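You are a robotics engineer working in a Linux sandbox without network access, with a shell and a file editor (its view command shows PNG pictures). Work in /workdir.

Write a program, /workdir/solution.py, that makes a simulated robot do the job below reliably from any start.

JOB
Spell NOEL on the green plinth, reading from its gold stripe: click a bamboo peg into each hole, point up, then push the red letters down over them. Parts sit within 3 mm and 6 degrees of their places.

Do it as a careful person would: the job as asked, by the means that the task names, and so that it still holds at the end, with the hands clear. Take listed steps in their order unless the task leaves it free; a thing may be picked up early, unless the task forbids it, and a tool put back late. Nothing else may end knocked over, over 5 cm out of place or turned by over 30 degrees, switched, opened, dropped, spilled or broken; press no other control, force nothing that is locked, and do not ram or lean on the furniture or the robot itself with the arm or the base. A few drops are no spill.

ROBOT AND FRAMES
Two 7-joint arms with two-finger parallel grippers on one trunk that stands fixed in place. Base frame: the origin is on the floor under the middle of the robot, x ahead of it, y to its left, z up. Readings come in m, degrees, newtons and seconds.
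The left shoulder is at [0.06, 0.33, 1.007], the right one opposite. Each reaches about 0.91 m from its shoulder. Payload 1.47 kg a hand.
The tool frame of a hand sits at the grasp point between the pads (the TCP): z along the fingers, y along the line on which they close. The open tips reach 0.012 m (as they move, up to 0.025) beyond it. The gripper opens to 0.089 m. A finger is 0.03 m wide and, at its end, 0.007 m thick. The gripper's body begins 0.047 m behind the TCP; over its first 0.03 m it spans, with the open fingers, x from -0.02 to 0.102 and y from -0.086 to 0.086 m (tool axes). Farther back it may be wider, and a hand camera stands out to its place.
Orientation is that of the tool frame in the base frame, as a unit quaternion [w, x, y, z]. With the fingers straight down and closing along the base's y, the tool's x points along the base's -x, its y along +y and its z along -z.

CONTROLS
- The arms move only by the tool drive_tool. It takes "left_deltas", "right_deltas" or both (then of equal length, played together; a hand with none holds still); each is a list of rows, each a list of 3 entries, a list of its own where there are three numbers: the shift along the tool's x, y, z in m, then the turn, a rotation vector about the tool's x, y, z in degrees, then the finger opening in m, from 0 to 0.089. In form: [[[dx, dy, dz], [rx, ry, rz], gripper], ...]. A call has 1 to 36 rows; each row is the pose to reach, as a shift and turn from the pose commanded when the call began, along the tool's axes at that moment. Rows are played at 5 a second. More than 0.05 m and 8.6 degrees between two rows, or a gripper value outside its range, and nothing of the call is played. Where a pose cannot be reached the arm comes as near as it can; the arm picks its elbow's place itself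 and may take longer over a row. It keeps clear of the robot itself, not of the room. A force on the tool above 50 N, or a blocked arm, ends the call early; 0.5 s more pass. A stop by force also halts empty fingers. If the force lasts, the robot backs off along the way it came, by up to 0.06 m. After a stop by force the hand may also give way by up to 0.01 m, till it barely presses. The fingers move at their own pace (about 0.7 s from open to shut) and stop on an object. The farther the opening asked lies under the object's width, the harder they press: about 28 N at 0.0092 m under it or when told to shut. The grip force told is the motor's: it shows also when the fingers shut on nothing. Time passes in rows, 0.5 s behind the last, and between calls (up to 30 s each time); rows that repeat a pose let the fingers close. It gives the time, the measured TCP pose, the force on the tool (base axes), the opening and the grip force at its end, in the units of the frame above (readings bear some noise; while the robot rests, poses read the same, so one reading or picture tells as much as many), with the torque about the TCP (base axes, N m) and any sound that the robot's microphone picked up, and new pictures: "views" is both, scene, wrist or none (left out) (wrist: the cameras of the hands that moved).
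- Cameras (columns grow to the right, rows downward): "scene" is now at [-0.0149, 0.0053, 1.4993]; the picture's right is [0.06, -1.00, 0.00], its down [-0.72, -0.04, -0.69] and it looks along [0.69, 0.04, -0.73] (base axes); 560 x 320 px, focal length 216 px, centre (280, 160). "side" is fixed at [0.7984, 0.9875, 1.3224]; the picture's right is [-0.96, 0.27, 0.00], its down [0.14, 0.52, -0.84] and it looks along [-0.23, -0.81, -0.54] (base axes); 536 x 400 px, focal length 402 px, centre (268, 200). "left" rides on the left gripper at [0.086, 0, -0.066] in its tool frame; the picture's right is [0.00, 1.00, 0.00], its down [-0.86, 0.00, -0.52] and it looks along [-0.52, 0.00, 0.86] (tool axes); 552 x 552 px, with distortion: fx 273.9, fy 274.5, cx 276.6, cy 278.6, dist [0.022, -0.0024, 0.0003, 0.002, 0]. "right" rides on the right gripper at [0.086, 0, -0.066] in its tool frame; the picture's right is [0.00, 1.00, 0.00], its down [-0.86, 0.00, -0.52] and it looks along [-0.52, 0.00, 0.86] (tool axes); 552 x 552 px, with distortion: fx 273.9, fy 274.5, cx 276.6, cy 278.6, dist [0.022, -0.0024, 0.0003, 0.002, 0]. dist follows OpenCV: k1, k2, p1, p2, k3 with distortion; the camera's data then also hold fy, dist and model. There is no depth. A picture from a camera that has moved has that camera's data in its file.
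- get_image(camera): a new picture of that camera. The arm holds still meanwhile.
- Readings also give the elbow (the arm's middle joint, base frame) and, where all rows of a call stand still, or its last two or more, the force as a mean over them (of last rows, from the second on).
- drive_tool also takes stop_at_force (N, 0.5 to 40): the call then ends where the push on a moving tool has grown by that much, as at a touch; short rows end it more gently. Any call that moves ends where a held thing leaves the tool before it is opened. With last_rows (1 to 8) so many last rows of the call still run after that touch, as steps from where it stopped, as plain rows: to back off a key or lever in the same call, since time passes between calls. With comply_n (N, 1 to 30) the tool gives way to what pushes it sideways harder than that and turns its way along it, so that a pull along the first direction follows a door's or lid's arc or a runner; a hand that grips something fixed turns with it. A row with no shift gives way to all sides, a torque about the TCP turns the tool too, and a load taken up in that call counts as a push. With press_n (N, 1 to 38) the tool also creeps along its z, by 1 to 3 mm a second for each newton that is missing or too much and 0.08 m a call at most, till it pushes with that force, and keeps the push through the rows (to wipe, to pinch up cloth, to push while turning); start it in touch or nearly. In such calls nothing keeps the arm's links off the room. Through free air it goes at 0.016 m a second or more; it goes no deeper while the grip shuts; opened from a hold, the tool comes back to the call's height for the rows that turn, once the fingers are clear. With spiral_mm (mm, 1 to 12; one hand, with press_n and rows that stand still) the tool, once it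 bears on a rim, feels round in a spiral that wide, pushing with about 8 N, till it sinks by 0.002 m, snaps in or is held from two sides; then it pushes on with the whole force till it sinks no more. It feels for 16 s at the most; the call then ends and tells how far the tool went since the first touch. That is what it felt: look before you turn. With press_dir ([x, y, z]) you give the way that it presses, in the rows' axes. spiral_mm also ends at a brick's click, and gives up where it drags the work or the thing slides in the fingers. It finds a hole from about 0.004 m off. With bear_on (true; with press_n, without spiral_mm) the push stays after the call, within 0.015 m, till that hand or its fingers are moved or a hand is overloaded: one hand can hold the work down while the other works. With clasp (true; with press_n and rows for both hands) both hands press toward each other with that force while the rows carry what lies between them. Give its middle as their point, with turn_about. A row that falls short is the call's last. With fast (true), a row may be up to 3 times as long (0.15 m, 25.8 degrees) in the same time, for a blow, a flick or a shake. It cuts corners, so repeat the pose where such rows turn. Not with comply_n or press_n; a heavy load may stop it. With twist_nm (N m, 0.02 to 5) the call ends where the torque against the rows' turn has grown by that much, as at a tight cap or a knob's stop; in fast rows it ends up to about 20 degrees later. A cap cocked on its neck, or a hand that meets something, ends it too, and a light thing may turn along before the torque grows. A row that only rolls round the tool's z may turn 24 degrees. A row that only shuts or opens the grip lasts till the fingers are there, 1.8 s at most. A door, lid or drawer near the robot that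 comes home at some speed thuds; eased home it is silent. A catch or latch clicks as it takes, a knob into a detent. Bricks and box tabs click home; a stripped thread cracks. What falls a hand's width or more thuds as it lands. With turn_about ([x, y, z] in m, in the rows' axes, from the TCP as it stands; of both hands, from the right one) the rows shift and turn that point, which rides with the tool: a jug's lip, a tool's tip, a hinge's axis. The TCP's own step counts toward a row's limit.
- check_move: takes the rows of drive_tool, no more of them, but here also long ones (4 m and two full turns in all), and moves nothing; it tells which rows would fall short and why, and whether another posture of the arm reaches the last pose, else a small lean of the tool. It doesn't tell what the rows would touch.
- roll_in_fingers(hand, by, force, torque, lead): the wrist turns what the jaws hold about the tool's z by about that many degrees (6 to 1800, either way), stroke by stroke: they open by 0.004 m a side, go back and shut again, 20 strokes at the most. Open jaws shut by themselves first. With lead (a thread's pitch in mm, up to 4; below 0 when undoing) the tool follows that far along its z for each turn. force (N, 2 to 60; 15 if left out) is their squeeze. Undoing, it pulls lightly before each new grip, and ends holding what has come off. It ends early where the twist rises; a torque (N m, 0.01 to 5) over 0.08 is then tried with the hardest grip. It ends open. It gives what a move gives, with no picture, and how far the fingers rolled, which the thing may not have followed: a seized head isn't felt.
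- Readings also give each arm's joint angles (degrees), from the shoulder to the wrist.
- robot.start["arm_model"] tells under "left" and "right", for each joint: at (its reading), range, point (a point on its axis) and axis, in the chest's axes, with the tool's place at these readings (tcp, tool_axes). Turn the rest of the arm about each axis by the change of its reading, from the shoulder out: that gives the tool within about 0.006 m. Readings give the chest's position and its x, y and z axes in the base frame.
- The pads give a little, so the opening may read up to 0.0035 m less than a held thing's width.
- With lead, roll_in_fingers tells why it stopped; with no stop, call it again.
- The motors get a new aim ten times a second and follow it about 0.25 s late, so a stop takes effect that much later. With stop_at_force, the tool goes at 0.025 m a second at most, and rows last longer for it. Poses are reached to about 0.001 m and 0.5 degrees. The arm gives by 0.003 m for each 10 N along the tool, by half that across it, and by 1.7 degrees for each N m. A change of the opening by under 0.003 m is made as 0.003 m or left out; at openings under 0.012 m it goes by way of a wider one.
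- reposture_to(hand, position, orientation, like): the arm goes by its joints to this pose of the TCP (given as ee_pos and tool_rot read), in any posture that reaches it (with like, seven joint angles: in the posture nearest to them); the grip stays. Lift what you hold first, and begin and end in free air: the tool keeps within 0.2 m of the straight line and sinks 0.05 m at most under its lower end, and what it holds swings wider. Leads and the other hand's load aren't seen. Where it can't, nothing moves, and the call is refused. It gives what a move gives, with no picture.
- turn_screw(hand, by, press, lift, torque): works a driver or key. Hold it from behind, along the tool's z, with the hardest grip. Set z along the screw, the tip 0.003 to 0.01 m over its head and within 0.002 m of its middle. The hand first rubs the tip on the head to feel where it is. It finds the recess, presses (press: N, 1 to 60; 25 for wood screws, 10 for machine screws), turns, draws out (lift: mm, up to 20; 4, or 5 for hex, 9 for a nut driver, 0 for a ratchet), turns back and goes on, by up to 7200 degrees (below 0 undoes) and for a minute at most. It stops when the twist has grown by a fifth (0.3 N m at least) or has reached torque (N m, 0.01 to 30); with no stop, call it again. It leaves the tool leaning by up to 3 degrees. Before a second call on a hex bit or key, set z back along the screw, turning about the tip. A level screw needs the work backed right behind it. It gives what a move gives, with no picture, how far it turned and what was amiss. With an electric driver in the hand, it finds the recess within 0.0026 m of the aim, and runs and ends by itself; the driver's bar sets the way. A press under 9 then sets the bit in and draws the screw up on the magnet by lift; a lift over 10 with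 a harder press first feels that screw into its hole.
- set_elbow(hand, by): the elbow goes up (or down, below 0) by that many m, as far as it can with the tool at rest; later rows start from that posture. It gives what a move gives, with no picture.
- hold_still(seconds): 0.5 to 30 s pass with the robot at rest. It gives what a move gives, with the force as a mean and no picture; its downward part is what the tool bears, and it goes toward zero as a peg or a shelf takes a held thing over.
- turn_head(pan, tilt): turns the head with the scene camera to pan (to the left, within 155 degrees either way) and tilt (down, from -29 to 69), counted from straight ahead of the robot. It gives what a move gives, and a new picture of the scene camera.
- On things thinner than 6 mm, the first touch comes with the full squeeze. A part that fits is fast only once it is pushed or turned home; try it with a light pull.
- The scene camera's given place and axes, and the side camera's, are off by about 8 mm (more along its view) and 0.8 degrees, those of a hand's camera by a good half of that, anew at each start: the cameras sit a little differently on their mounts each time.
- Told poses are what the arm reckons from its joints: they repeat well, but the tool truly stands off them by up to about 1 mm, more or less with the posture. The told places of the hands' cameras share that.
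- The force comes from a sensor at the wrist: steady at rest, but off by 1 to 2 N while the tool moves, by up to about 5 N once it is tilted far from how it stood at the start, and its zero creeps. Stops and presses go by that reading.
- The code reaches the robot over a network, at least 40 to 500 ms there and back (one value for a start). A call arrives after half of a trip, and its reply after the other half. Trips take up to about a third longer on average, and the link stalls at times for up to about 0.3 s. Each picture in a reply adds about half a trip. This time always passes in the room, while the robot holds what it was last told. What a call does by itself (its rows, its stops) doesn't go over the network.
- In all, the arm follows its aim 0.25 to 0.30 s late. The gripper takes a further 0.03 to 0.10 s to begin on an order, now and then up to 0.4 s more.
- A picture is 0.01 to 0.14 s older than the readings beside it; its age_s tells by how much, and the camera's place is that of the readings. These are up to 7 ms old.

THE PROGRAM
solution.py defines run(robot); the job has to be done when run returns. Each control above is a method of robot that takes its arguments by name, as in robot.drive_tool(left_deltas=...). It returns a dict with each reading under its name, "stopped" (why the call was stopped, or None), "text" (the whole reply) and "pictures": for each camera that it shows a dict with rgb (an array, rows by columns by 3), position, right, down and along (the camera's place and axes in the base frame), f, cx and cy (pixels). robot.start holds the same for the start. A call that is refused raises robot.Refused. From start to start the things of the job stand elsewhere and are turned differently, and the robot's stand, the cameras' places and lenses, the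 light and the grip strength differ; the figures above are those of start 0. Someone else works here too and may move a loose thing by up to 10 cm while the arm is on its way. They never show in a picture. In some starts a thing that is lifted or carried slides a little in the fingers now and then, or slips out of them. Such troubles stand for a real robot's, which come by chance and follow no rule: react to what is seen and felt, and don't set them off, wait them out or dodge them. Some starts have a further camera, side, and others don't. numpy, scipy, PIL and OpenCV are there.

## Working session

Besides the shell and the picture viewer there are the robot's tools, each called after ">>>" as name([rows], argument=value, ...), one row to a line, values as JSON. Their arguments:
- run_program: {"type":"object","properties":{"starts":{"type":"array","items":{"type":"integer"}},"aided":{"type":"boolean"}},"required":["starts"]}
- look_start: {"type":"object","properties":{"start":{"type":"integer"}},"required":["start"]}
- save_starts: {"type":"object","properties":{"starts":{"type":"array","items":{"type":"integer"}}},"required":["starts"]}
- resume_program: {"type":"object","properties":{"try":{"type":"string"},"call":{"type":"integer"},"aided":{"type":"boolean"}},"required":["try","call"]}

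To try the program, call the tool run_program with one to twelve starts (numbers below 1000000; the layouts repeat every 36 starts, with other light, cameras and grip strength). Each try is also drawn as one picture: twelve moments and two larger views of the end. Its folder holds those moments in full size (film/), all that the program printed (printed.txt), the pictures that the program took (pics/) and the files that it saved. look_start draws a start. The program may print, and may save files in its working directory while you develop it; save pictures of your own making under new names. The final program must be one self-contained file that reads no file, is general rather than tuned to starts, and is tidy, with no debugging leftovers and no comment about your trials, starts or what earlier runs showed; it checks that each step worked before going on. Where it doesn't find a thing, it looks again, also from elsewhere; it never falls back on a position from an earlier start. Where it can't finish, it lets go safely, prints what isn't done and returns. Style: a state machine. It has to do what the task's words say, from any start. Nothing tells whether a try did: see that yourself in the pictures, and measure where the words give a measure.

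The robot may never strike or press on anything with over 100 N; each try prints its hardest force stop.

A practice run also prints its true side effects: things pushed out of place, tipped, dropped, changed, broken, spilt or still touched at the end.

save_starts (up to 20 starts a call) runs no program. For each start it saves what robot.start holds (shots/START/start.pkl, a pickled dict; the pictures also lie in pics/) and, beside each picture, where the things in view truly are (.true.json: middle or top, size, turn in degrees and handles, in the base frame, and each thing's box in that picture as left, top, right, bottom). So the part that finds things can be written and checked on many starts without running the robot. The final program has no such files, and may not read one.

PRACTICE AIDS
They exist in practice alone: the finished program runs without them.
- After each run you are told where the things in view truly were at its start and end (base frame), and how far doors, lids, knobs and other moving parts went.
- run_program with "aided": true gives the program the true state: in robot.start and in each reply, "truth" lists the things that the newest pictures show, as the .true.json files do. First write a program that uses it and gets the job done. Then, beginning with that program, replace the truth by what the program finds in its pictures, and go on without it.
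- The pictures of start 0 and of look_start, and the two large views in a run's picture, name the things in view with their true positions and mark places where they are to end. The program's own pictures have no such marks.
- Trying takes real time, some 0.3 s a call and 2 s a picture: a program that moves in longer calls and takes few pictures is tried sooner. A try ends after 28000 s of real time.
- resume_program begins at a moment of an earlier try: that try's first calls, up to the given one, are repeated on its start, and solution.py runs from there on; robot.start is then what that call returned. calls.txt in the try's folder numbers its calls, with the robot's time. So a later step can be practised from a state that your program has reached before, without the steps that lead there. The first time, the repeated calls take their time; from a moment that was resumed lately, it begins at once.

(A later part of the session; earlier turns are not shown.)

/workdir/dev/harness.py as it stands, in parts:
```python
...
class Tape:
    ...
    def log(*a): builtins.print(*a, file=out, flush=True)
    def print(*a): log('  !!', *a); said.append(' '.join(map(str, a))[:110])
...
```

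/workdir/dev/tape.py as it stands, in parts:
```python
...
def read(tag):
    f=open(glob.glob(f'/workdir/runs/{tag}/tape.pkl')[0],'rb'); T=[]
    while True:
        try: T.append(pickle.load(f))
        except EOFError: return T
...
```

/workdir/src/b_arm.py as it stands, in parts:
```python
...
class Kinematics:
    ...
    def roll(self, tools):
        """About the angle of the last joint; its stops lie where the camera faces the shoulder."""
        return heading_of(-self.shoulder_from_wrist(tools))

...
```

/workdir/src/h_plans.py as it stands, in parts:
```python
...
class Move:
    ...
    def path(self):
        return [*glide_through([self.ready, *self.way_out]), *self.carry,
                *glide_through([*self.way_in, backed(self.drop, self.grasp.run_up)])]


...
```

```bash
cd /workdir && grep -n -B14 -A12 "does not go down" runs/024_start34/log.txt | cut -c1-200 | head -90; echo; grep -B14 -A8 "does not go down" runs/024_start21/log.txt | cut -c1-200
```

```text
274-584s [321] CHOOSE
275-    MOVE N left 9/100 > 0/-79 from [236.8, -119.7, 31.2] to [-123.0, 0.0, 55.0] lean 0 rows 29
276-584s [321] APPROACH
277-    measure N misfit 0.0 err [-1.5, -1.2, -0.4] yaw 60/59.0 tilt 0/0
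278-593s [327] GRIP
279-    w 17.7
280-601s [330] CARRY
281-608s [331] CHECK_GRIP
282-    slip foot [-0.0, -4.2, -0.2] angle -0.8 fit err [-0.1, -1.5, -0.5] yaw -90/-90.0 tilt 1/0 nominal err [-0.1, 3.4, -0.4] yaw -90/-90.0 tilt 0/0
283-608s [333] PUSH_LETTER
284-    [336] drive_tool {'stopped': 'row 7 (left hand): the force on the tool changed by as much as was asked; the c'}
285-    [337] drive_tool {'stopped': 'row 4 (left hand): the force on the tool changed by as much as was asked; the c'}
286-    [338] drive_tool {'stopped': 'row 4 (left hand): the force on the tool changed by as much as was asked; the c'}
287-    [339] drive_tool {'stopped': 'row 4 (left hand): the force on the tool changed by as much as was asked; the c'}
288:  !! The N does not go down over its pegs.
289-    slip foot [-0.0, -3.9, -0.6] angle -1.4 fit err [-0.1, -1.3, 0.1] yaw -90/-90.0 tilt 1/0 nominal err [-0.1, 3.9, 0.7] yaw -90/-90.0 tilt 0/0
290-    off [-62.5, 0.7, 31.4] [-0.3, 0.2, 0.1] w 17.7
291-    MOVE N left 0/-78 > 0/-79 from [-123.0, -62.0, 87.0] to [-123.0, 0.0, 55.0] lean 0 rows 1
292-625s [343] CARRY
293-626s [344] CHECK_GRIP
294-    slip foot [-0.0, -5.3, 1.4] angle -0.3 fit err [0.5, -2.3, 1.8] yaw -90/-90.0 tilt 0/0 nominal err [0.5, 3.3, 0.4] yaw -90/-90.0 tilt 0/0
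295-626s [346] PUSH_LETTER
296-    [348] drive_tool {'stopped': 'row 8 (left hand): the force on the tool changed by as much as was asked; the c'}
297-    [349] drive_tool {'stopped': 'row 5 (left hand): the force on the tool changed by as much as was asked; the c'}
298-    [350] drive_tool {'stopped': 'row 5 (left hand): the force on the tool changed by as much as was asked; the c'}
299-    [351] drive_tool {'stopped': 'row 4 (left hand): the force on the tool changed by as much as was asked; the c'}
300:  !! The N does not go down over its pegs.
301-    slip foot [-0.0, -5.0, 1.3] angle -0.6 fit err [0.5, -2.2, 2.1] yaw -90/-90.0 tilt 0/1 nominal err [0.6, 3.3, 0.8] yaw -90/-90.0 tilt 1/1
302-    off [62.4, -110.8, 55.9] [-0.4, 0.1, 0.1] w 17.7
303-    MOVE N left 0/-78 > 0/-88 from [-123.0, -62.0, 87.0] to [-235.0, -125.0, 31.0] lean 0 rows 4
304-638s [354] CARRY
305-641s [355] CHECK_GRIP
306-    slip foot [-0.0, -4.8, 2.2] angle -2.1 fit err [-0.3, -2.4, 3.0] yaw -90/-90.0 tilt 2/1 nominal err [-0.3, 4.4, 0.8] yaw -90/-90.0 tilt 1/1
307-641s [357] SET_DOWN
308-    [358] drive_tool {'stopped': 'row 7 (left hand): the force on the tool changed by as much as was asked; the c'}
309-    off [1.1, 0.8, 0.9] [-0.3, 0.5, 0.9] w 17.7
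310-644s [358] LET_GO
311-    measure N misfit 0.002 err [-0.7, -0.0, -0.1] yaw -92/-91.0 tilt 0/0
312-    after [-107.8, -124.9, -24.0] err [-0.7, -0.0, -0.1] yaw -92/-91.0 tilt 0/0 False

730s [354] CHOOSE
    MOVE L right 44/78 > 45/89 from [0.7, -75.8, 31.2] to [123.0, -4.8, 54.8] lean 5 rows 6
730s [354] APPROACH
    measure L misfit 0.0 err [-0.9, 0.8, -0.3] yaw -90/-90.0 tilt 0/0
750s [364] GRIP
    w 18.0
757s [366] CARRY
760s [367] CHECK_GRIP
    slip foot [0.1, 2.2, -0.6] angle 0.7 fit err [-0.4, 1.4, -0.6] yaw -90/-90.0 tilt 5/5 nominal err [-0.5, -0.1, 0.0] yaw -90/-90.0 tilt 5/5
760s [369] PUSH_LETTER
    [370] drive_tool {'stopped': 'row 7 (right hand): the force on the tool changed by as much as was asked; the '}
    [371] drive_tool {'stopped': 'row 5 (right hand): the force on the tool changed by as much as was asked; the '}
    [372] drive_tool {'stopped': 'row 5 (right hand): the force on the tool changed by as much as was asked; the '}
    [373] drive_tool {'stopped': 'row 5 (right hand): the force on the tool changed by as much as was asked; the '}
  !! The L does not go down over its pegs.
    slip foot [0.0, 0.7, -0.4] angle -0.7 fit err [-0.3, 1.2, -0.7] yaw -90/-90.0 tilt 5/5 nominal err [-0.3, -0.2, -0.3] yaw -90/-90.0 tilt 5/5
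    off [-1.1, 0.3, 31.4] [0.9, -1.1, 0.8] w 18.0
    MOVE L right 45/87 > 45/89 from [123.0, -4.8, 86.8] to [123.0, -4.8, 54.8] lean 5 rows 1
774s [377] CARRY
775s [378] CHECK_GRIP
    slip foot [-0.1, 0.7, 0.6] angle -0.5 fit err [-0.5, 1.2, 0.2] yaw -90/-90.0 tilt 5/5 nominal err [-0.4, 0.0, -0.4] yaw -90/-90.0 tilt 5/5
775s [380] PUSH_LETTER
    [381] drive_tool {'stopped': 'row 9 (right hand): the force on the tool changed by as much as was asked; the '}
```

```bash
cd /workdir; sed -n 1,110p src/f_things.py; cat dev/tape.py
```

```text
# ---------------------------------------------------------------------------- the letters

LETTER_SIZE = np.array([0.07, 0.03, 0.11])
RESTS = [np.eye(3), rot(X, 180), rot(X, 90), rot(X, -90), rot(Y, 90), rot(Y, -90)]


class Shape:
    """A letter: convex outlines in millimetres, drawn out to the letter's thickness."""

    grain, least_area, tolerance = 1.5 * MM, 4e-4, 0.08
    foot = -Z * LETTER_SIZE[2] / 2

    def __init__(self, name, outlines, holes, place, look_alikes):
        self.name, self.holes = name, holes
        self.seat = pose([place * MM, 0, LETTER_SIZE[2] / 2])
        self.look_alikes = pose(rotation=[np.eye(3), *look_alikes])
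        self.pieces = [np.array([[x, y, z] for y in (-15, 15) for x, z in corners]) * MM for corners in outlines]
        grid = np.moveaxis(np.mgrid[-35:36:2.5, -15:16:2.5, -55:56:2.5], 0, 3)
        face = [[any(cv2.pointPolygonTest(np.float32(corners), (x, z), True) > -1.3 for corners in outlines)
                 for x, _, z in column] for column in grid[:, 0]]
        inside = np.pad(np.broadcast_to(np.array(face)[:, None], grid.shape[:3]), 1)
        depth = ndimage.distance_transform_cdt(inside)[1:-1, 1:-1, 1:-1]
        self.surface = grid[depth == 1] * MM
        self.sparse = grid[::2, ::3, ::2][depth[::2, ::3, ::2] == 1] * MM
        self.core = grid[2::4, 2::4, 2::5][depth[2::4, 2::4, 2::5] > 1] * MM

    def alike(self, first, second, distance, angle):
        """Whether two poses give the same silhouettes, within a distance and an angle."""
        distances, angles = apart(first, second @ self.look_alikes)
        return distances[0] < distance and angles.min() < angle

    def distinct(self, turns, angle):
        """The orientations that differ from each other by more than an angle."""
        kept = np.zeros((0, 3, 3))
        for turn in turns:
            traces = np.einsum('aij,bij->ab', kept, turn @ self.look_alikes[:, :3, :3])
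            if not (traces > 1 + 2 * math.cos(math.radians(angle))).any():
                kept = np.concatenate([kept, [turn]])
        return kept

    def resting_turns(self):
        return self.distinct([rot(Z, yaw) @ rest for rest in RESTS for yaw in range(0, 360, 15)], 5)

    def all_turns(self):
        return self.distinct(Rotation.random(5000, random_state=0).as_matrix(), 18)


def bar(left, right, low, high):
    return [(left, low), (right, low), (right, high), (left, high)]


O_SIDE = [(11, -55), (18, -54.2), (23.5, -51.9), (28.3, -48.3), (31.9, -43.5), (34.2, -38), (35, -32),
          (35, 32), (34.2, 38), (31.9, 43.5), (28.3, 48.3), (23.5, 51.9), (18, 54.2), (11, 55)]
N_STROKE = [(-35, 55), (-35, 50), (13, -55), (35, -55), (35, -50), (-13, 55)]
LETTERS = [
    Shape('N', [bar(-35, -15, -55, 55), bar(15, 35, -55, 55), N_STROKE], (0, 1), -123, [rot(Y, 180)]),
    Shape('O', [O_SIDE, [(-x, z) for x, z in O_SIDE], bar(-12, 12, 31, 55), bar(-12, 12, -55, -31)],
          (2,), -41, [rot(Y, 180), rot(Z, 180), rot(X, 180)]),
    Shape('E', [bar(-35, -11, -55, 55), bar(-35, 35, -55, -31), bar(-35, 27, -11, 11), bar(-35, 35, 31, 55)],
          (3, 4), 41, [rot(X, 180)]),
    Shape('L', [bar(-35, -11, -55, 55), bar(-35, 35, -55, -31)], (5, 6), 123, []),
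]


class RedSpace:
    """The cells of a box over the table that look red from all sides."""

    CELL, RIM = 0.006, 14

    def __init__(self, evidence, low, high):
        self.corner = np.array(low) - self.CELL * self.RIM
        size = np.ceil((np.array(high) - low) / self.CELL).astype(int)
        cells = np.argwhere(np.ones(size, bool)) + self.RIM
        kept, votes = evidence.carve(self.corner + cells * self.CELL, 2)
        self.scores = np.full(size + 2 * self.RIM, -1.5, np.float32)
        self.scores[tuple(cells[kept].T)] = np.where(votes >= 2, 1, -0.2)
        near = ndimage.maximum_filter(ndimage.binary_erosion(self.scores > 0), 7)
        self.middles = cells[near[tuple(cells.T)]]

    def guesses(self, shape, turns, levels=None):
        """Poses of a letter that fill the red cells best, a few for each place."""
        found, scores_at = [], self.scores.ravel()
        strides = np.array(self.scores.strides) // self.scores.itemsize
        cells = self.middles[self.middles.sum(1) % 2 == 0 if levels else (self.middles % 2 == 0).all(1)]
        cells = cells[::len(cells) // (60000 if levels else 6000) + 1]
        for turn in turns:
            middles, heights = cells, self.corner[2] + cells[:, 2] * self.CELL
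            if levels:
                wanted = np.array(levels) + np.abs(turn[2]) @ LETTER_SIZE / 2
                nearest = wanted[np.abs(heights[:, None] - wanted).argmin(1)]
                level = np.abs(heights - nearest) < self.CELL / 2
                middles, heights = cells[level], nearest[level]
            bases, offsets = middles @ strides, np.rint(shape.core @ turn.T / self.CELL).astype(int) @ strides
            likely = np.flatnonzero(scores_at[bases[:, None] + offsets[::7]].mean(1) > 0.1)
            scores = scores_at[bases[likely, None] + offsets].mean(1)
            while len(likely) and scores.max() > 0.3:
                tied = likely[scores > scores.max() - 0.02]
                tied = tied[np.abs(middles[tied] - middles[tied[0]]).max(1) <= 6]
                best = tied[np.abs(middles[tied] - middles[tied].mean(0)).sum(1).argmin()]
                place = [*(self.corner + middles[best] * self.CELL)[:2], heights[best]]
                found.append((scores.max(), pose(place, turn)))
                elsewhere = np.abs(middles[likely] - middles[best]).max(1) > 6
                likely, scores = likely[elsewhere], scores[elsewhere]
        kept = []
        for _, frame in sorted(found, key=lambda guess: -guess[0])[:500]:
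            rivals = [other for other in kept if np.linalg.norm(other[:3, 3] - frame[:3, 3]) < 0.045]
            if len(rivals) < 6 and len(kept) < 24 and not any(shape.alike(frame, other, 0.02, 35) for other in rivals):
                kept.append(frame)
from lib import *
def read(tag):
    f=open(glob.glob(f'/workdir/runs/{tag}/tape.pkl')[0],'rb'); T=[]
    while True:
        try: T.append(pickle.load(f))
        except EOFError: return T
class Rec:
    def __init__(s,tag,upto=10**6):
        s.T=read(tag); rd=dict(s.T[0][2]); s.arms=[Arm(None,rd,h) for h in('left','right')]; s.V={}; s.rd=rd
        for n,(name,args,r) in enumerate(s.T[:upto+1]):
            if isinstance(r,dict) and name!='check_move': rd.update(r)
            if name=='get_image':
                a=s.arms[args['camera']=='right']; v=View(r['pictures'][a.side],s.arms,a); v.truth=r.get('truth',[]); v.n=n; v.tools=[x.tool for x in s.arms]; v.widths=[x.width for x in s.arms]; s.V[n]=v
        s.TP=true_plinth(int(tag.split('start')[1])); V=list(s.V.values())[:12]
        s.S=[(v,*m[:2]) for v in V if (m:=match_holes(v,s.TP))]; s.P,s.res=calibrate(s.S,s.TP,s.arms); [v.recalibrated() for v in V]
    def letter(s,v,k):
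        for t in v.truth:
            if t['name']=='tall letter '+k.name.lower(): return pose(t['centre'],rot(Z,t['yaw']))
def tile(v,c,r,things=(),chan=None,size=260):
    im,M=crop(v,c,r,size)
    if chan:
        a=cv2.warpAffine(getattr(v,chan),M,(size,size)); im=cv2.cvtColor((128+120*a).astype(np.uint8),cv2.COLOR_GRAY2BGR)
    for k,f,col in things:
        for piece in k.pieces:
            p=v.project(apply(f,piece))@M[:,:2].T+M[:,2]; cv2.polylines(im,[cv2.convexHull(np.rint(p*16).astype(np.int32))],True,col,1,cv2.LINE_AA,4)
    cv2.putText(im,str(getattr(v,'n','')),(3,14),0,.5,(255,255,255),1); return im
```

```bash
cd /workdir && ls runs | awk -F_ '{print $1}' | uniq -c | tr '\n' ' '; cat > dev/t45.py <<'EOF'
from tape import *
import re,os
def pushes(d):
    if not os.path.exists(d+'/log.txt') or not os.path.exists(d+'/tape.pkl'): return
    L=open(d+'/log.txt').read().split('\n'); ev=[]; mv=None
    for i,l in enumerate(L):
        m=re.match(r'\s+MOVE (\w) (\w+) (W )?(\S+) > (\S+).*lean (\d+)',l)
        if m: mv=m.groups()
        m=re.match(r'\d+s \[(\d+)\] PUSH_LETTER',l)
        if m: ev.append((int(m[1]),mv))
    if not ev: return
    T=read(d.split('/')[-1]); 
    for n,mv in ev:
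        name,side=mv[0],mv[1]; tr={}; pegs=[]; rd=dict(T[0][2])
        for k in range(n+1):
            r=T[k][2]
            if isinstance(r,dict) and T[k][0]!='check_move':
                rd.update(r)
                for t in r.get('truth') or []:
                    tr[t['name']]=t
        t=tr['tall letter '+name.lower()]; P=tr['sign plinth']; c=np.array(t['centre'])-P['centre']
        place={'N':.123,'O':.041,'E':-.041,'L':-.123}[name]
        z0=rd[side+'_ee_pos'][2]; x0=np.array(rd[side+'_ee_pos']); seq=[]; off=None
        for k in range(n+1,n+9):
            nm,a,r=T[k]
            if nm!='drive_tool' or not isinstance(r,dict): break
            if 'stop_at_force' in a:
                if off is None: off=c+np.array(rd[side+'_ee_pos'])-x0
                seq.append('%.0f/%.0fN'%((t['centre'][2]+r[side+'_ee_pos'][2]-z0-.831)*1e3,r[side+'_contact_force'][2])+('s' if r.get('stopped') else '')+('*' if r.get('heard') else ''))
            elif seq: break
            rd.update(r)
        if off is not None: print(d.split('/')[-1],n,name,side[0],mv[4],'lean',mv[5],'off x %.1f y %.1f'%(off[0]*1e3,(off[1]-place)*1e3),'yaw',t['yaw'],'tilt',t['tilt'],' '.join(seq))
for pat in sys.argv[1:]:
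    for d in sorted(glob.glob('/workdir/runs/'+pat)): pushes(d)
EOF
cd dev; timeout 560 python t45.py '01[5-9]*' '02*'
```

```text
      1 003       1 004       1 005       1 006       1 007       1 008       1 009       1 010       1 011       1 012       6 013       4 014       1 015      12 016       2 017       2 018       6 019      12 020       3 021       6 022       8 023      12 024 016_start10 172 L l 0/-62 lean 0 off x 0.0 y 1.0 yaw -90.0 tilt 0 16/0Ns 0/4N
016_start10 197 E l 0/-67 lean 0 off x -0.6 y -1.9 yaw -90.0 tilt 1 0/6N
016_start10 245 O l 0/106 lean 0 off x 1.1 y 3.1 yaw 90.0 tilt 0 14/0Ns -0/4N
016_start10 300 N l 0/-82 lean 0 off x 1.2 y -1.0 yaw -90.0 tilt 1 12/0Ns -1/2N
016_start14 141 E r 0/-116 lean 0 off x 0.0 y -1.0 yaw -90.0 tilt 0 -0/4N
016_start14 155 N r 15/55 lean 0 off x 0.0 y 0.0 yaw -90.0 tilt 1 13/0Ns 0/4N
016_start14 175 O l 0/-61 lean 0 off x -0.8 y 2.7 yaw -90.0 tilt 0 0/6N
016_start14 209 L r 0/69 lean 0 off x 1.9 y -0.6 yaw -90.0 tilt 0 13/-0Ns -1/5N
016_start31 142 O l 0/106 lean 0 off x 0.0 y -0.0 yaw -90.0 tilt 1 13/-1Ns 0/2N
016_start31 162 E r 30/-111 lean 0 off x -0.2 y -1.4 yaw -90.0 tilt 0 0/4N
016_start31 205 N l 0/101 lean 0 off x 0.6 y 0.5 yaw -90.0 tilt 1 13/-1Ns -0/6N
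016_start31 236 L r 15/69 lean 0 off x -0.2 y 2.5 yaw -90.0 tilt 0 16/0Ns 1/6N
016_start5 152 O l 29/97 lean 0 off x -1.0 y 0.0 yaw 90.0 tilt 0 12/-1Ns -1/3N
016_start5 230 N l 15/94 lean 0 off x 1.2 y 0.0 yaw -90.0 tilt 2 13/-0Ns 0/6N
016_start5 281 L l 15/113 lean 5 off x -5.0 y 1.0 yaw -90.0 tilt 5 9/-0Ns 4/8N 4/7N 3/8N
016_start5 323 E l 15/-71 lean 5 off x -5.5 y 0.1 yaw -90.0 tilt 5 5/9N 4/8N 3/7N
016_start8 148 O l 15/94 lean 0 off x 1.0 y -1.0 yaw 90.0 tilt 0 -1/5N
016_start8 163 N l 0/92 lean 0 off x -0.6 y 1.3 yaw -90.0 tilt 0 13/-1Ns 0/2N
016_start8 180 L l 0/-66 lean 0 off x 0.0 y -1.0 yaw -90.0 tilt 1 13/-1Ns 0/4N
016_start8 195 E l 15/111 lean 0 off x -0.0 y 2.5 yaw -91.0 tilt 0 15/-0Ns 0/4N
024_start12 278 O l 15/106 lean 0 off x -1.0 y 0.0 yaw 90.0 tilt 0 -1/6N
024_start12 294 N l 15/99 lean 0 off x -0.2 y -1.5 yaw -90.0 tilt 0 13/1Ns -1/3N
024_start12 321 L l 15/118 lean 5 off x -6.0 y -1.0 yaw -90.0 tilt 5 15/1Ns 3/10N 2/9N 2/9N
024_start12 371 E r 15/67 lean 0 off x 0.9 y 0.4 yaw -90.0 tilt 0 13/-1Ns 15/-0Ns 0/5N
024_start21 292 O l 30/-83 lean 5 off x -5.0 y -2.0 yaw -90.0 tilt 5 9/-0Ns 3/6N
024_start21 329 N l 30/-87 lean 5 off x -5.5 y -3.0 yaw -90.0 tilt 5 14/0Ns 4/8N 3/8N
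024_start21 369 L r 45/89 lean 5 off x -3.0 y 1.0 yaw -90.0 tilt 5 20/1Ns 20/2Ns 20/2Ns 20/4Ns
024_start21 380 L r 45/89 lean 5 off x -4.0 y 1.0 yaw -90.0 tilt 5 13/0Ns 4/10N 3/9N
024_start21 414 E r 31/77 lean 10 off x -8.9 y 1.4 yaw -90.0 tilt 10 11/1Ns 8/1Ns 8/2Ns 7/1Ns
024_start31 283 O l 0/106 lean 0 off x 0.0 y -0.0 yaw -90.0 tilt 1 -0/3N
024_start31 299 E r 29/-111 lean 0 off x -1.8 y -1.4 yaw -90.0 tilt 0 0/4N
024_start31 342 N l 0/101 lean 0 off x 1.3 y 0.9 yaw -90.0 tilt 0 13/-1Ns -1/2N
024_start31 378 L r 15/69 lean 0 off x -0.8 y 2.3 yaw -90.0 tilt 0 19/-0Ns 12/-0Ns 0/3N
024_start34 315 O l 29/97 lean 0 off x -1.0 y -3.0 yaw 90.0 tilt 1 15/-1Ns -1/4N
024_start34 333 N l 0/-79 lean 0 off x -0.9 y -4.6 yaw -90.0 tilt 0 20/1Ns 20/1Ns 20/1Ns 20/1Ns
024_start34 346 N l 0/-79 lean 0 off x -0.6 y -3.0 yaw -90.0 tilt 0 19/1Ns 19/1Ns 19/1Ns 19/1Ns
024_start34 385 N l 14/96 lean 0 off x 0.6 y 1.5 yaw -90.0 tilt 0 16/-0Ns -0/4N
024_start34 424 L r 29/76 lean 0 off x 0.0 y -2.0 yaw -91.0 tilt 0 15/2Ns 0/6N
024_start34 461 E l 15/109 lean 5 off x -6.9 y -0.6 yaw -90.0 tilt 5 15/-0Ns 3/8N
024_start5 255 O l 30/97 lean 0 off x -1.0 y -2.0 yaw 90.0 tilt 3 19/-0Ns 1/1Ns 1/10N 1/11N
024_start5 304 N l 20/-87 lean 0 off x -0.1 y -1.5 yaw -90.0 tilt 1 14/-1Ns 1/4N
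024_start5 350 L r 30/76 lean 0 off x 0.0 y -0.0 yaw -90.0 tilt 0 13/0Ns -0/4N
024_start5 383 E l 15/-71 lean 5 off x -4.9 y -1.1 yaw -90.0 tilt 5 13/-1Ns 3/6N
```

```bash
cd /workdir && cat > dev/t46.py <<'EOF'
import re,glob,sys,numpy as np
R=[]
for d in sorted(glob.glob('/workdir/runs/01[6-9]*')+glob.glob('/workdir/runs/02*')):
    try: L=open(d+'/log.txt').read().split('\n')
    except: continue
    pe=None
    for i,l in enumerate(L):
        m=re.match(r'\s+plinth (\[.*?\]) (\S+) pegs \d (\[.*\])',l)
        if m: pe=np.array(eval(m[1]))-np.array(eval(m[3]))*1e3
        m=re.match(r'\s+slip foot (\[.*?\]) angle (\S+) fit err (\[.*?\]) yaw (\S+) .*nominal err (\[.*?\])',l)
        if m and 'PUSH_LETTER' in L[i+1]:
            s,f,n=(np.array(eval(m[k])) for k in(1,3,5)); R.append((*s,*(f-pe),*(n-pe)))
            print(d[-11:],s,m[2],'fit',(f-pe).round(1)[:2],'nom',(n-pe).round(1)[:2],'pe',pe.round(1)[:2])
R=np.array(R); R=R[np.abs(R[:,7])<8]
print('sd slip',R[:,:2].std(0),'rms fit',np.sqrt((R[:,3:5]**2).mean(0)),'rms nom',np.sqrt((R[:,6:8]**2).mean(0)))
for a in(0,.3,.5,.7,1): e=R[:,7]+a*(R[:,4]-R[:,7]); print(a,np.sqrt((e**2).mean()),np.abs(e).max())
EOF
python dev/t46.py
```

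```text
016_start10 [-0.  -0.2  0.9] 0.8 fit [-0.2  0.9] nom [-0.2  0.3] pe [ 0. -1.]
016_start10 [ 0.  -2.2  3.5] -2.9 fit [ 0.3 -3. ] nom [0.2 2. ] pe [ 0. -1.]
016_start10 [0.  1.5 2.1] 0.4 fit [ 0.2 -0.6] nom [ 0.2 -1.8] pe [ 0. -1.]
016_start10 [ 0.  -1.4  2.1] -1.3 fit [ 0.2 -1.1] nom [0.2 1.5] pe [ 0. -1.]
016_start14 [ 0.  -1.4 -0.4] -0.2 fit [ 0.  -0.3] nom [0.  1.3] pe [-0.2  0.1]
016_start14 [ 0.  -1.7 -1.9] -0.5 fit [-0.3 -0.4] nom [-0.3  0.8] pe [-0.2  0.1]
016_start14 [-0.   0.8 -3.1] -0.9 fit [ 0.5 -1.5] nom [ 0.5 -1.4] pe [-0.2  0.1]
016_start14 [-0.   0.2 -2.3] 0.5 fit [-0.4  0.1] nom [-0.4  0.3] pe [-0.2  0.1]
016_start31 [-0.   0.8  2.3] -0.4 fit [-1.   1.2] nom [-1. -0.] pe [0.8 0.2]
016_start31 [-0.  -0.3 -2. ] -0.3 fit [-0.8  0.2] nom [-0.8  0.9] pe [0.8 0.2]
016_start31 [-0.   0.7 -0.8] 2.8 fit [-1.3 -0.8] nom [-1.3  1.1] pe [0.8 0.2]
016_start31 [ 0.   1.5 -2.9] -0.4 fit [-0.3  0.1] nom [-0.3 -1.7] pe [0.8 0.2]
/016_start5 [-0.  -0.6  1.1] -0.2 fit [0.6 0.9] nom [0.6 1.2] pe [-0.2  0. ]
/016_start5 [ 0.   0.4 -3.2] 0.1 fit [0.  1.6] nom [0.  1.2] pe [-0.2  0. ]
/016_start5 [ 0.1 -0.6 -1.2] -0.3 fit [-0.1  0.4] nom [-0.2  0.7] pe [-0.2  0. ]
/016_start5 [-0.1 -0.7  0.9] -0.1 fit [ 0.6 -0.6] nom [0.7 0.2] pe [-0.2  0. ]
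/016_start8 [ 0.  -2.3  0.3] 0.7 fit [-0.3 -1.9] nom [-0.3  1.2] pe [0.7 0.6]
/016_start8 [-0.   1.7  0.9] 1.8 fit [-0.1 -0.6] nom [-0.1 -0.5] pe [0.7 0.6]
/016_start8 [ 0.  -1.2  0.9] -2.2 fit [-0.3 -1.8] nom [-0.3  1.6] pe [0.7 0.6]
/016_start8 [0.  1.7 1.9] 0.4 fit [-0.2  0.2] nom [-0.2 -1.1] pe [0.7 0.6]
024_start12 [0.  0.2 1.1] -0.5 fit [0.5 1. ] nom [0.5 0.4] pe [-0.3 -0.9]
024_start12 [0.  0.5 0.6] 2.8 fit [ 0.1 -0.8] nom [0.1 1.4] pe [-0.3 -0.9]
024_start12 [ 0.1 -1.8 -0.8] -1.2 fit [-0.3  1.1] nom [-0.4  1.7] pe [-0.3 -0.9]
024_start12 [-0.  -1.7 -2.6] -0.0 fit [ 0.2 -1. ] nom [0.2 0.7] pe [-0.3 -0.9]
024_start21 [ 0.1  3.1 -1.2] -1.6 fit [0.4 1.4] nom [ 0.3 -0.1] pe [1. 1.]
024_start21 [ 0.2  0.4 -2.9] -0.6 fit [0.8 0.7] nom [0.5 0.8] pe [1. 1.]
024_start21 [ 0.1  2.2 -0.6] 0.7 fit [-1.4  0.4] nom [-1.5 -1.1] pe [1. 1.]
024_start21 [-0.1  0.7  0.6] -0.5 fit [-1.5  0.2] nom [-1.4 -1. ] pe [1. 1.]
024_start21 [ 0.1  0.4 -0.5] 0.1 fit [-0.7 -1. ] nom [-0.8 -1.3] pe [1. 1.]
024_start31 [-0.   0.6  1.2] -1.8 fit [-0.9  1.2] nom [-0.8 -1.1] pe [0.7 0.2]
024_start31 [ 0.  -0.8 -1.3] -0.7 fit [-0.  -0.5] nom [-0.  1.] pe [0.7 0.2]
024_start31 [-0.   1.6  1. ] 2.2 fit [-1.6 -1.5] nom [-1.6 -1.1] pe [0.7 0.2]
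024_start31 [ 0.   1.5 -2.6] 0.3 fit [-0.2 -0.6] nom [-0.2 -1.9] pe [0.7 0.2]
024_start34 [-0.  -1.5  0.5] -0.9 fit [1.3 1. ] nom [1.3 1.6] pe [-1.1 -0.9]
024_start34 [-0.  -4.2 -0.2] -0.8 fit [ 1.  -0.6] nom [1.  4.3] pe [-1.1 -0.9]
024_start34 [-0.  -5.3  1.4] -0.3 fit [ 1.6 -1.4] nom [1.6 4.2] pe [-1.1 -0.9]
024_start34 [ 0.   0.2 -0.3] -0.7 fit [1. 0.] nom [ 1.  -0.8] pe [-1.1 -0.9]
024_start34 [-0.  -1.2 -2.4] 2.6 fit [ 1.2 -2.7] nom [1.3 1. ] pe [-1.1 -0.9]
024_start34 [-0.  -1.2  0.3] 2.8 fit [ 1.4 -2.2] nom [1.4 1.6] pe [-1.1 -0.9]
/024_start5 [-0.   0.4 -5.1] 0.8 fit [-0.1  1.4] nom [-0.1  1.7] pe [-0.3 -0.2]
/024_start5 [0.  0.6 0. ] 0.1 fit [0.4 1.1] nom [0.4 0.5] pe [-0.3 -0.2]
/024_start5 [-0.  -0.9 -1.2] 0.2 fit [-0.1 -0.1] nom [-0.1  1. ] pe [-0.3 -0.2]
/024_start5 [-0.2 -2.   2.3] 0.1 fit [ 0.4 -0.2] nom [0.6 1.7] pe [-0.3 -0.2]
sd slip [0.05864893 1.61831393] rms fit [0.75297858 1.15768414] rms nom [0.75529141 1.48433683]
0 1.4843368263145305 4.300000000000006
0.3 1.0228789739499191 2.8300000000000063
0.5 0.8382220941193143 1.8500000000000059
0.7 0.8373004795312465 1.589999999999994
1 1.15768413573804 3.0
```

```bash
cd /workdir/dev && cat > t47.py <<'EOF'
from tape import *
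import os
for d in sorted(glob.glob('/workdir/runs/024*')):
    T=read(d.split('/')[-1]); out=[]
    for n,(nm,a,r) in enumerate(T):
        if nm=='drive_tool' and a.get('press_n',0)>=20:
            side='left' if 'left_deltas' in a else 'right'
            f0=np.array(T[n-1][2].get(side+'_contact_force',[0,0,0])); f=np.array(T[n+1][2][side+'_contact_force']) if n+1<len(T) else 0*f0
            s='%d:%s%s'%(n,(f).round(1).tolist(),'*' if r.get('heard') else ' NO')
            if n+2<len(T) and side+'_deltas' in T[n+2][1]:
                R=Rotation.from_quat(np.roll(T[n+1][2][side+'_tool_rot'],-1)).as_matrix()
                want=R@np.array(T[n+2][1][side+'_deltas'][-1][0]); got=np.array(T[n+2][2][side+'_ee_pos'])-T[n+1][2][side+'_ee_pos']
                s+=' aim%s'%((got-want)*1e3).round().astype(int).tolist()
            out.append(s)
    print(d[-8:],' '.join(out[-4:]))
EOF
python t47.py; python - <<'EOF'
import sys; sys.path.insert(0,'/workdir/dev')
import os; os.chdir('/workdir/dev')
from tape import *
T=read('024_start21'); print(T[69][2]['text'][:900]); 
for tag in ('024_start21','024_start34','024_start5'):
  T=read(tag)
  for n,(nm,a,r) in enumerate(T):
    if n>2 and a.get('press_n') and T[n-2][1].get('press_n'):
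        side='left' if 'left_deltas' in a else 'right'; print(tag,n,T[n-2][1]['press_n'],T[n-1][2][side+'_contact_force'],a['press_n'],T[n+1][2][side+'_contact_force'])
EOF
```

```text
4_start0 58:[-1.3, 0.7, 24.0]* aim[-4, 0, -19] 84:[-1.4, 0.7, 23.3]* aim[-5, 1, -19] 113:[-0.4, 0.5, 17.3]* aim[-5, 1, -16] 140:[-2.3, 1.1, 24.9] NO
4_start1 81:[-1.8, 0.1, 22.9]* aim[-4, 2, -19] 109:[-1.7, 0.3, 20.9]* aim[-4, 1, -20] 139:[-1.4, -0.5, 18.9]* aim[-4, 2, -20] 172:[-1.7, -0.6, 24.3] NO
_start11 54:[-1.0, 0.4, 23.0]* aim[-6, 1, -19] 83:[-1.6, 0.4, 22.6]* aim[-6, 1, -19] 113:[-1.4, 0.0, 22.3]* aim[-5, 2, -19] 138:[-2.4, -0.3, 24.8] NO
_start12 150:[-1.8, 0.9, 22.6]* aim[-4, 3, -19] 189:[-0.9, 0.6, 18.5]* aim[-4, 2, -17] 221:[-0.8, -0.6, 22.2]* aim[-5, -2, -19] 253:[-1.5, -0.7, 23.8]* aim[-4, -2, -19]
4_start2 81:[-1.3, 0.8, 22.8]* aim[-6, 3, -19] 106:[0.0, 0.3, 17.5]* aim[-5, 2, -14] 133:[-0.8, 1.3, 23.8]* aim[-5, 3, -19] 161:[-1.2, 1.5, 25.4] NO
_start21 153:[-4.1, 1.2, 19.7]* aim[0, 0, 0] 179:[-1.7, 0.3, 18.5]* aim[0, 0, 0] 231:[-1.0, -1.3, 18.0]* aim[0, 0, 0] 259:[-1.9, -1.5, 21.3]* aim[-4, -2, -21]
4_start3 92:[-0.7, 0.4, 22.1]* aim[-6, 2, -18] 119:[-1.3, 1.3, 24.2]* aim[-5, 2, -19] 147:[0.6, 0.1, 16.9]* aim[-4, 3, -15] 176:[-0.8, 1.2, 24.7] NO
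_start31 148:[-1.0, 0.1, 23.6]* aim[-4, 2, -19] 203:[0.5, -0.3, 17.5]* aim[-4, 3, -17] 232:[-1.7, -1.3, 22.5]* aim[-5, -2, -19] 260:[-1.5, -0.9, 22.6]* aim[-4, -2, -19]
_start33 110:[-0.9, 0.4, 22.2]* aim[-5, 2, -18] 137:[-0.9, 0.8, 23.9]* aim[-5, 3, -19] 173:[-1.3, 0.7, 24.7]* aim[-5, 2, -19] 205:[-1.6, 0.6, 24.2] NO
_start34 139:[-1.9, 0.6, 22.4]* aim[-4, 1, -20] 167:[-1.9, 0.6, 22.3]* aim[-3, 2, -20] 243:[0.1, -0.9, 18.0]* aim[-5, -1, -18] 288:[-1.1, -1.8, 20.8]* aim[-5, -2, -20]
4_start5 143:[0.2, 0.2, 22.9] NO aim[-5, 2, -17] 170:[-1.2, 0.5, 22.2]* aim[-5, 1, -21] 202:[-1.2, -1.2, 17.9]* aim[-5, -2, -18] 231:[-0.9, -0.5, 17.7]* aim[-5, -1, -19]
4_start9 63:[-1.4, 0.9, 24.0]* aim[-4, 2, -19] 91:[-1.2, 0.8, 21.4]* aim[-4, 2, -18] 123:[0.2, 0.2, 16.9]* aim[-4, 2, -15] 148:[-1.7, 1.1, 24.7] NO
time_s: 163.1
left_ee_pos: [0.7898, 0.1769, 0.8179]
left_tool_rot: [0.156, -0.131, 0.979, 0.013]
left_contact_force: [-2.2, 0.7, 23.0]
left_mean force: [-3.51, 0.69, 18.2]
left_ft_torque: [0.03, -0.14, 0.0]
left_grip_width: 0.0
left_grasp_force: 19.4
left_joint angles: [4.2, 55.7, 15.9, 64.3, -28.1, 47.3, -136.6]
left_elbow: [0.329, 0.2959, 1.13]
right_ee_pos: [0.4072, -0.2787, 1.2002]
right_tool_rot: [0.306, -0.314, 0.892, 0.108]
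right_contact_force: [-0.4, -0.7, 0.6]
right_mean force: [-0.38, -0.8, 0.71]
right_ft_torque: [0.09, -0.03, 0.04]
right_grip_width: 0.0888
right_grasp_force: 0.0
right_joint angles: [-0.6, -44.8, -3.9, 129.1, 23.9, 68.1, 133.6]
right_elbow: [-0.109, -0.3319, 1.2517]
left joints allow a turn about the tool's z of: [40.0, -340.0]
chest position: [-0.0006, -0.0002, 1.0072]
chest axes: [[1.0, 0.0, 0.0007], [0.0, 1.0, 0.0001], [-0.0007, -0.0001, 1.0]]
head pan, tilt
024_start21 203 4 [3.3, -0.3, 3.2] 7 [0.4, -1.3, 3.8]
024_start21 220 4 [2.7, -0.6, 3.8] 7 [0.6, -0.7, 3.5]
024_start34 227 4 [2.3, 0.7, 2.7] 7 [-0.9, -0.4, 6.6]
024_start34 229 7 [-0.9, -0.4, 6.6] 7 [-1.4, -0.6, 7.2]
024_start34 231 7 [-1.4, -0.6, 7.2] 7 [-1.6, -1.6, 6.6]
024_start34 278 4 [-2.2, -2.8, 4.8] 7 [0.0, -3.2, 2.4]
024_start5 77 4 [-2.4, -1.8, 3.7] 7 [-1.1, -2.2, 4.8]
024_start5 190 4 [-3.2, -2.5, 4.5] 7 [-1.5, -1.1, 4.4]
```

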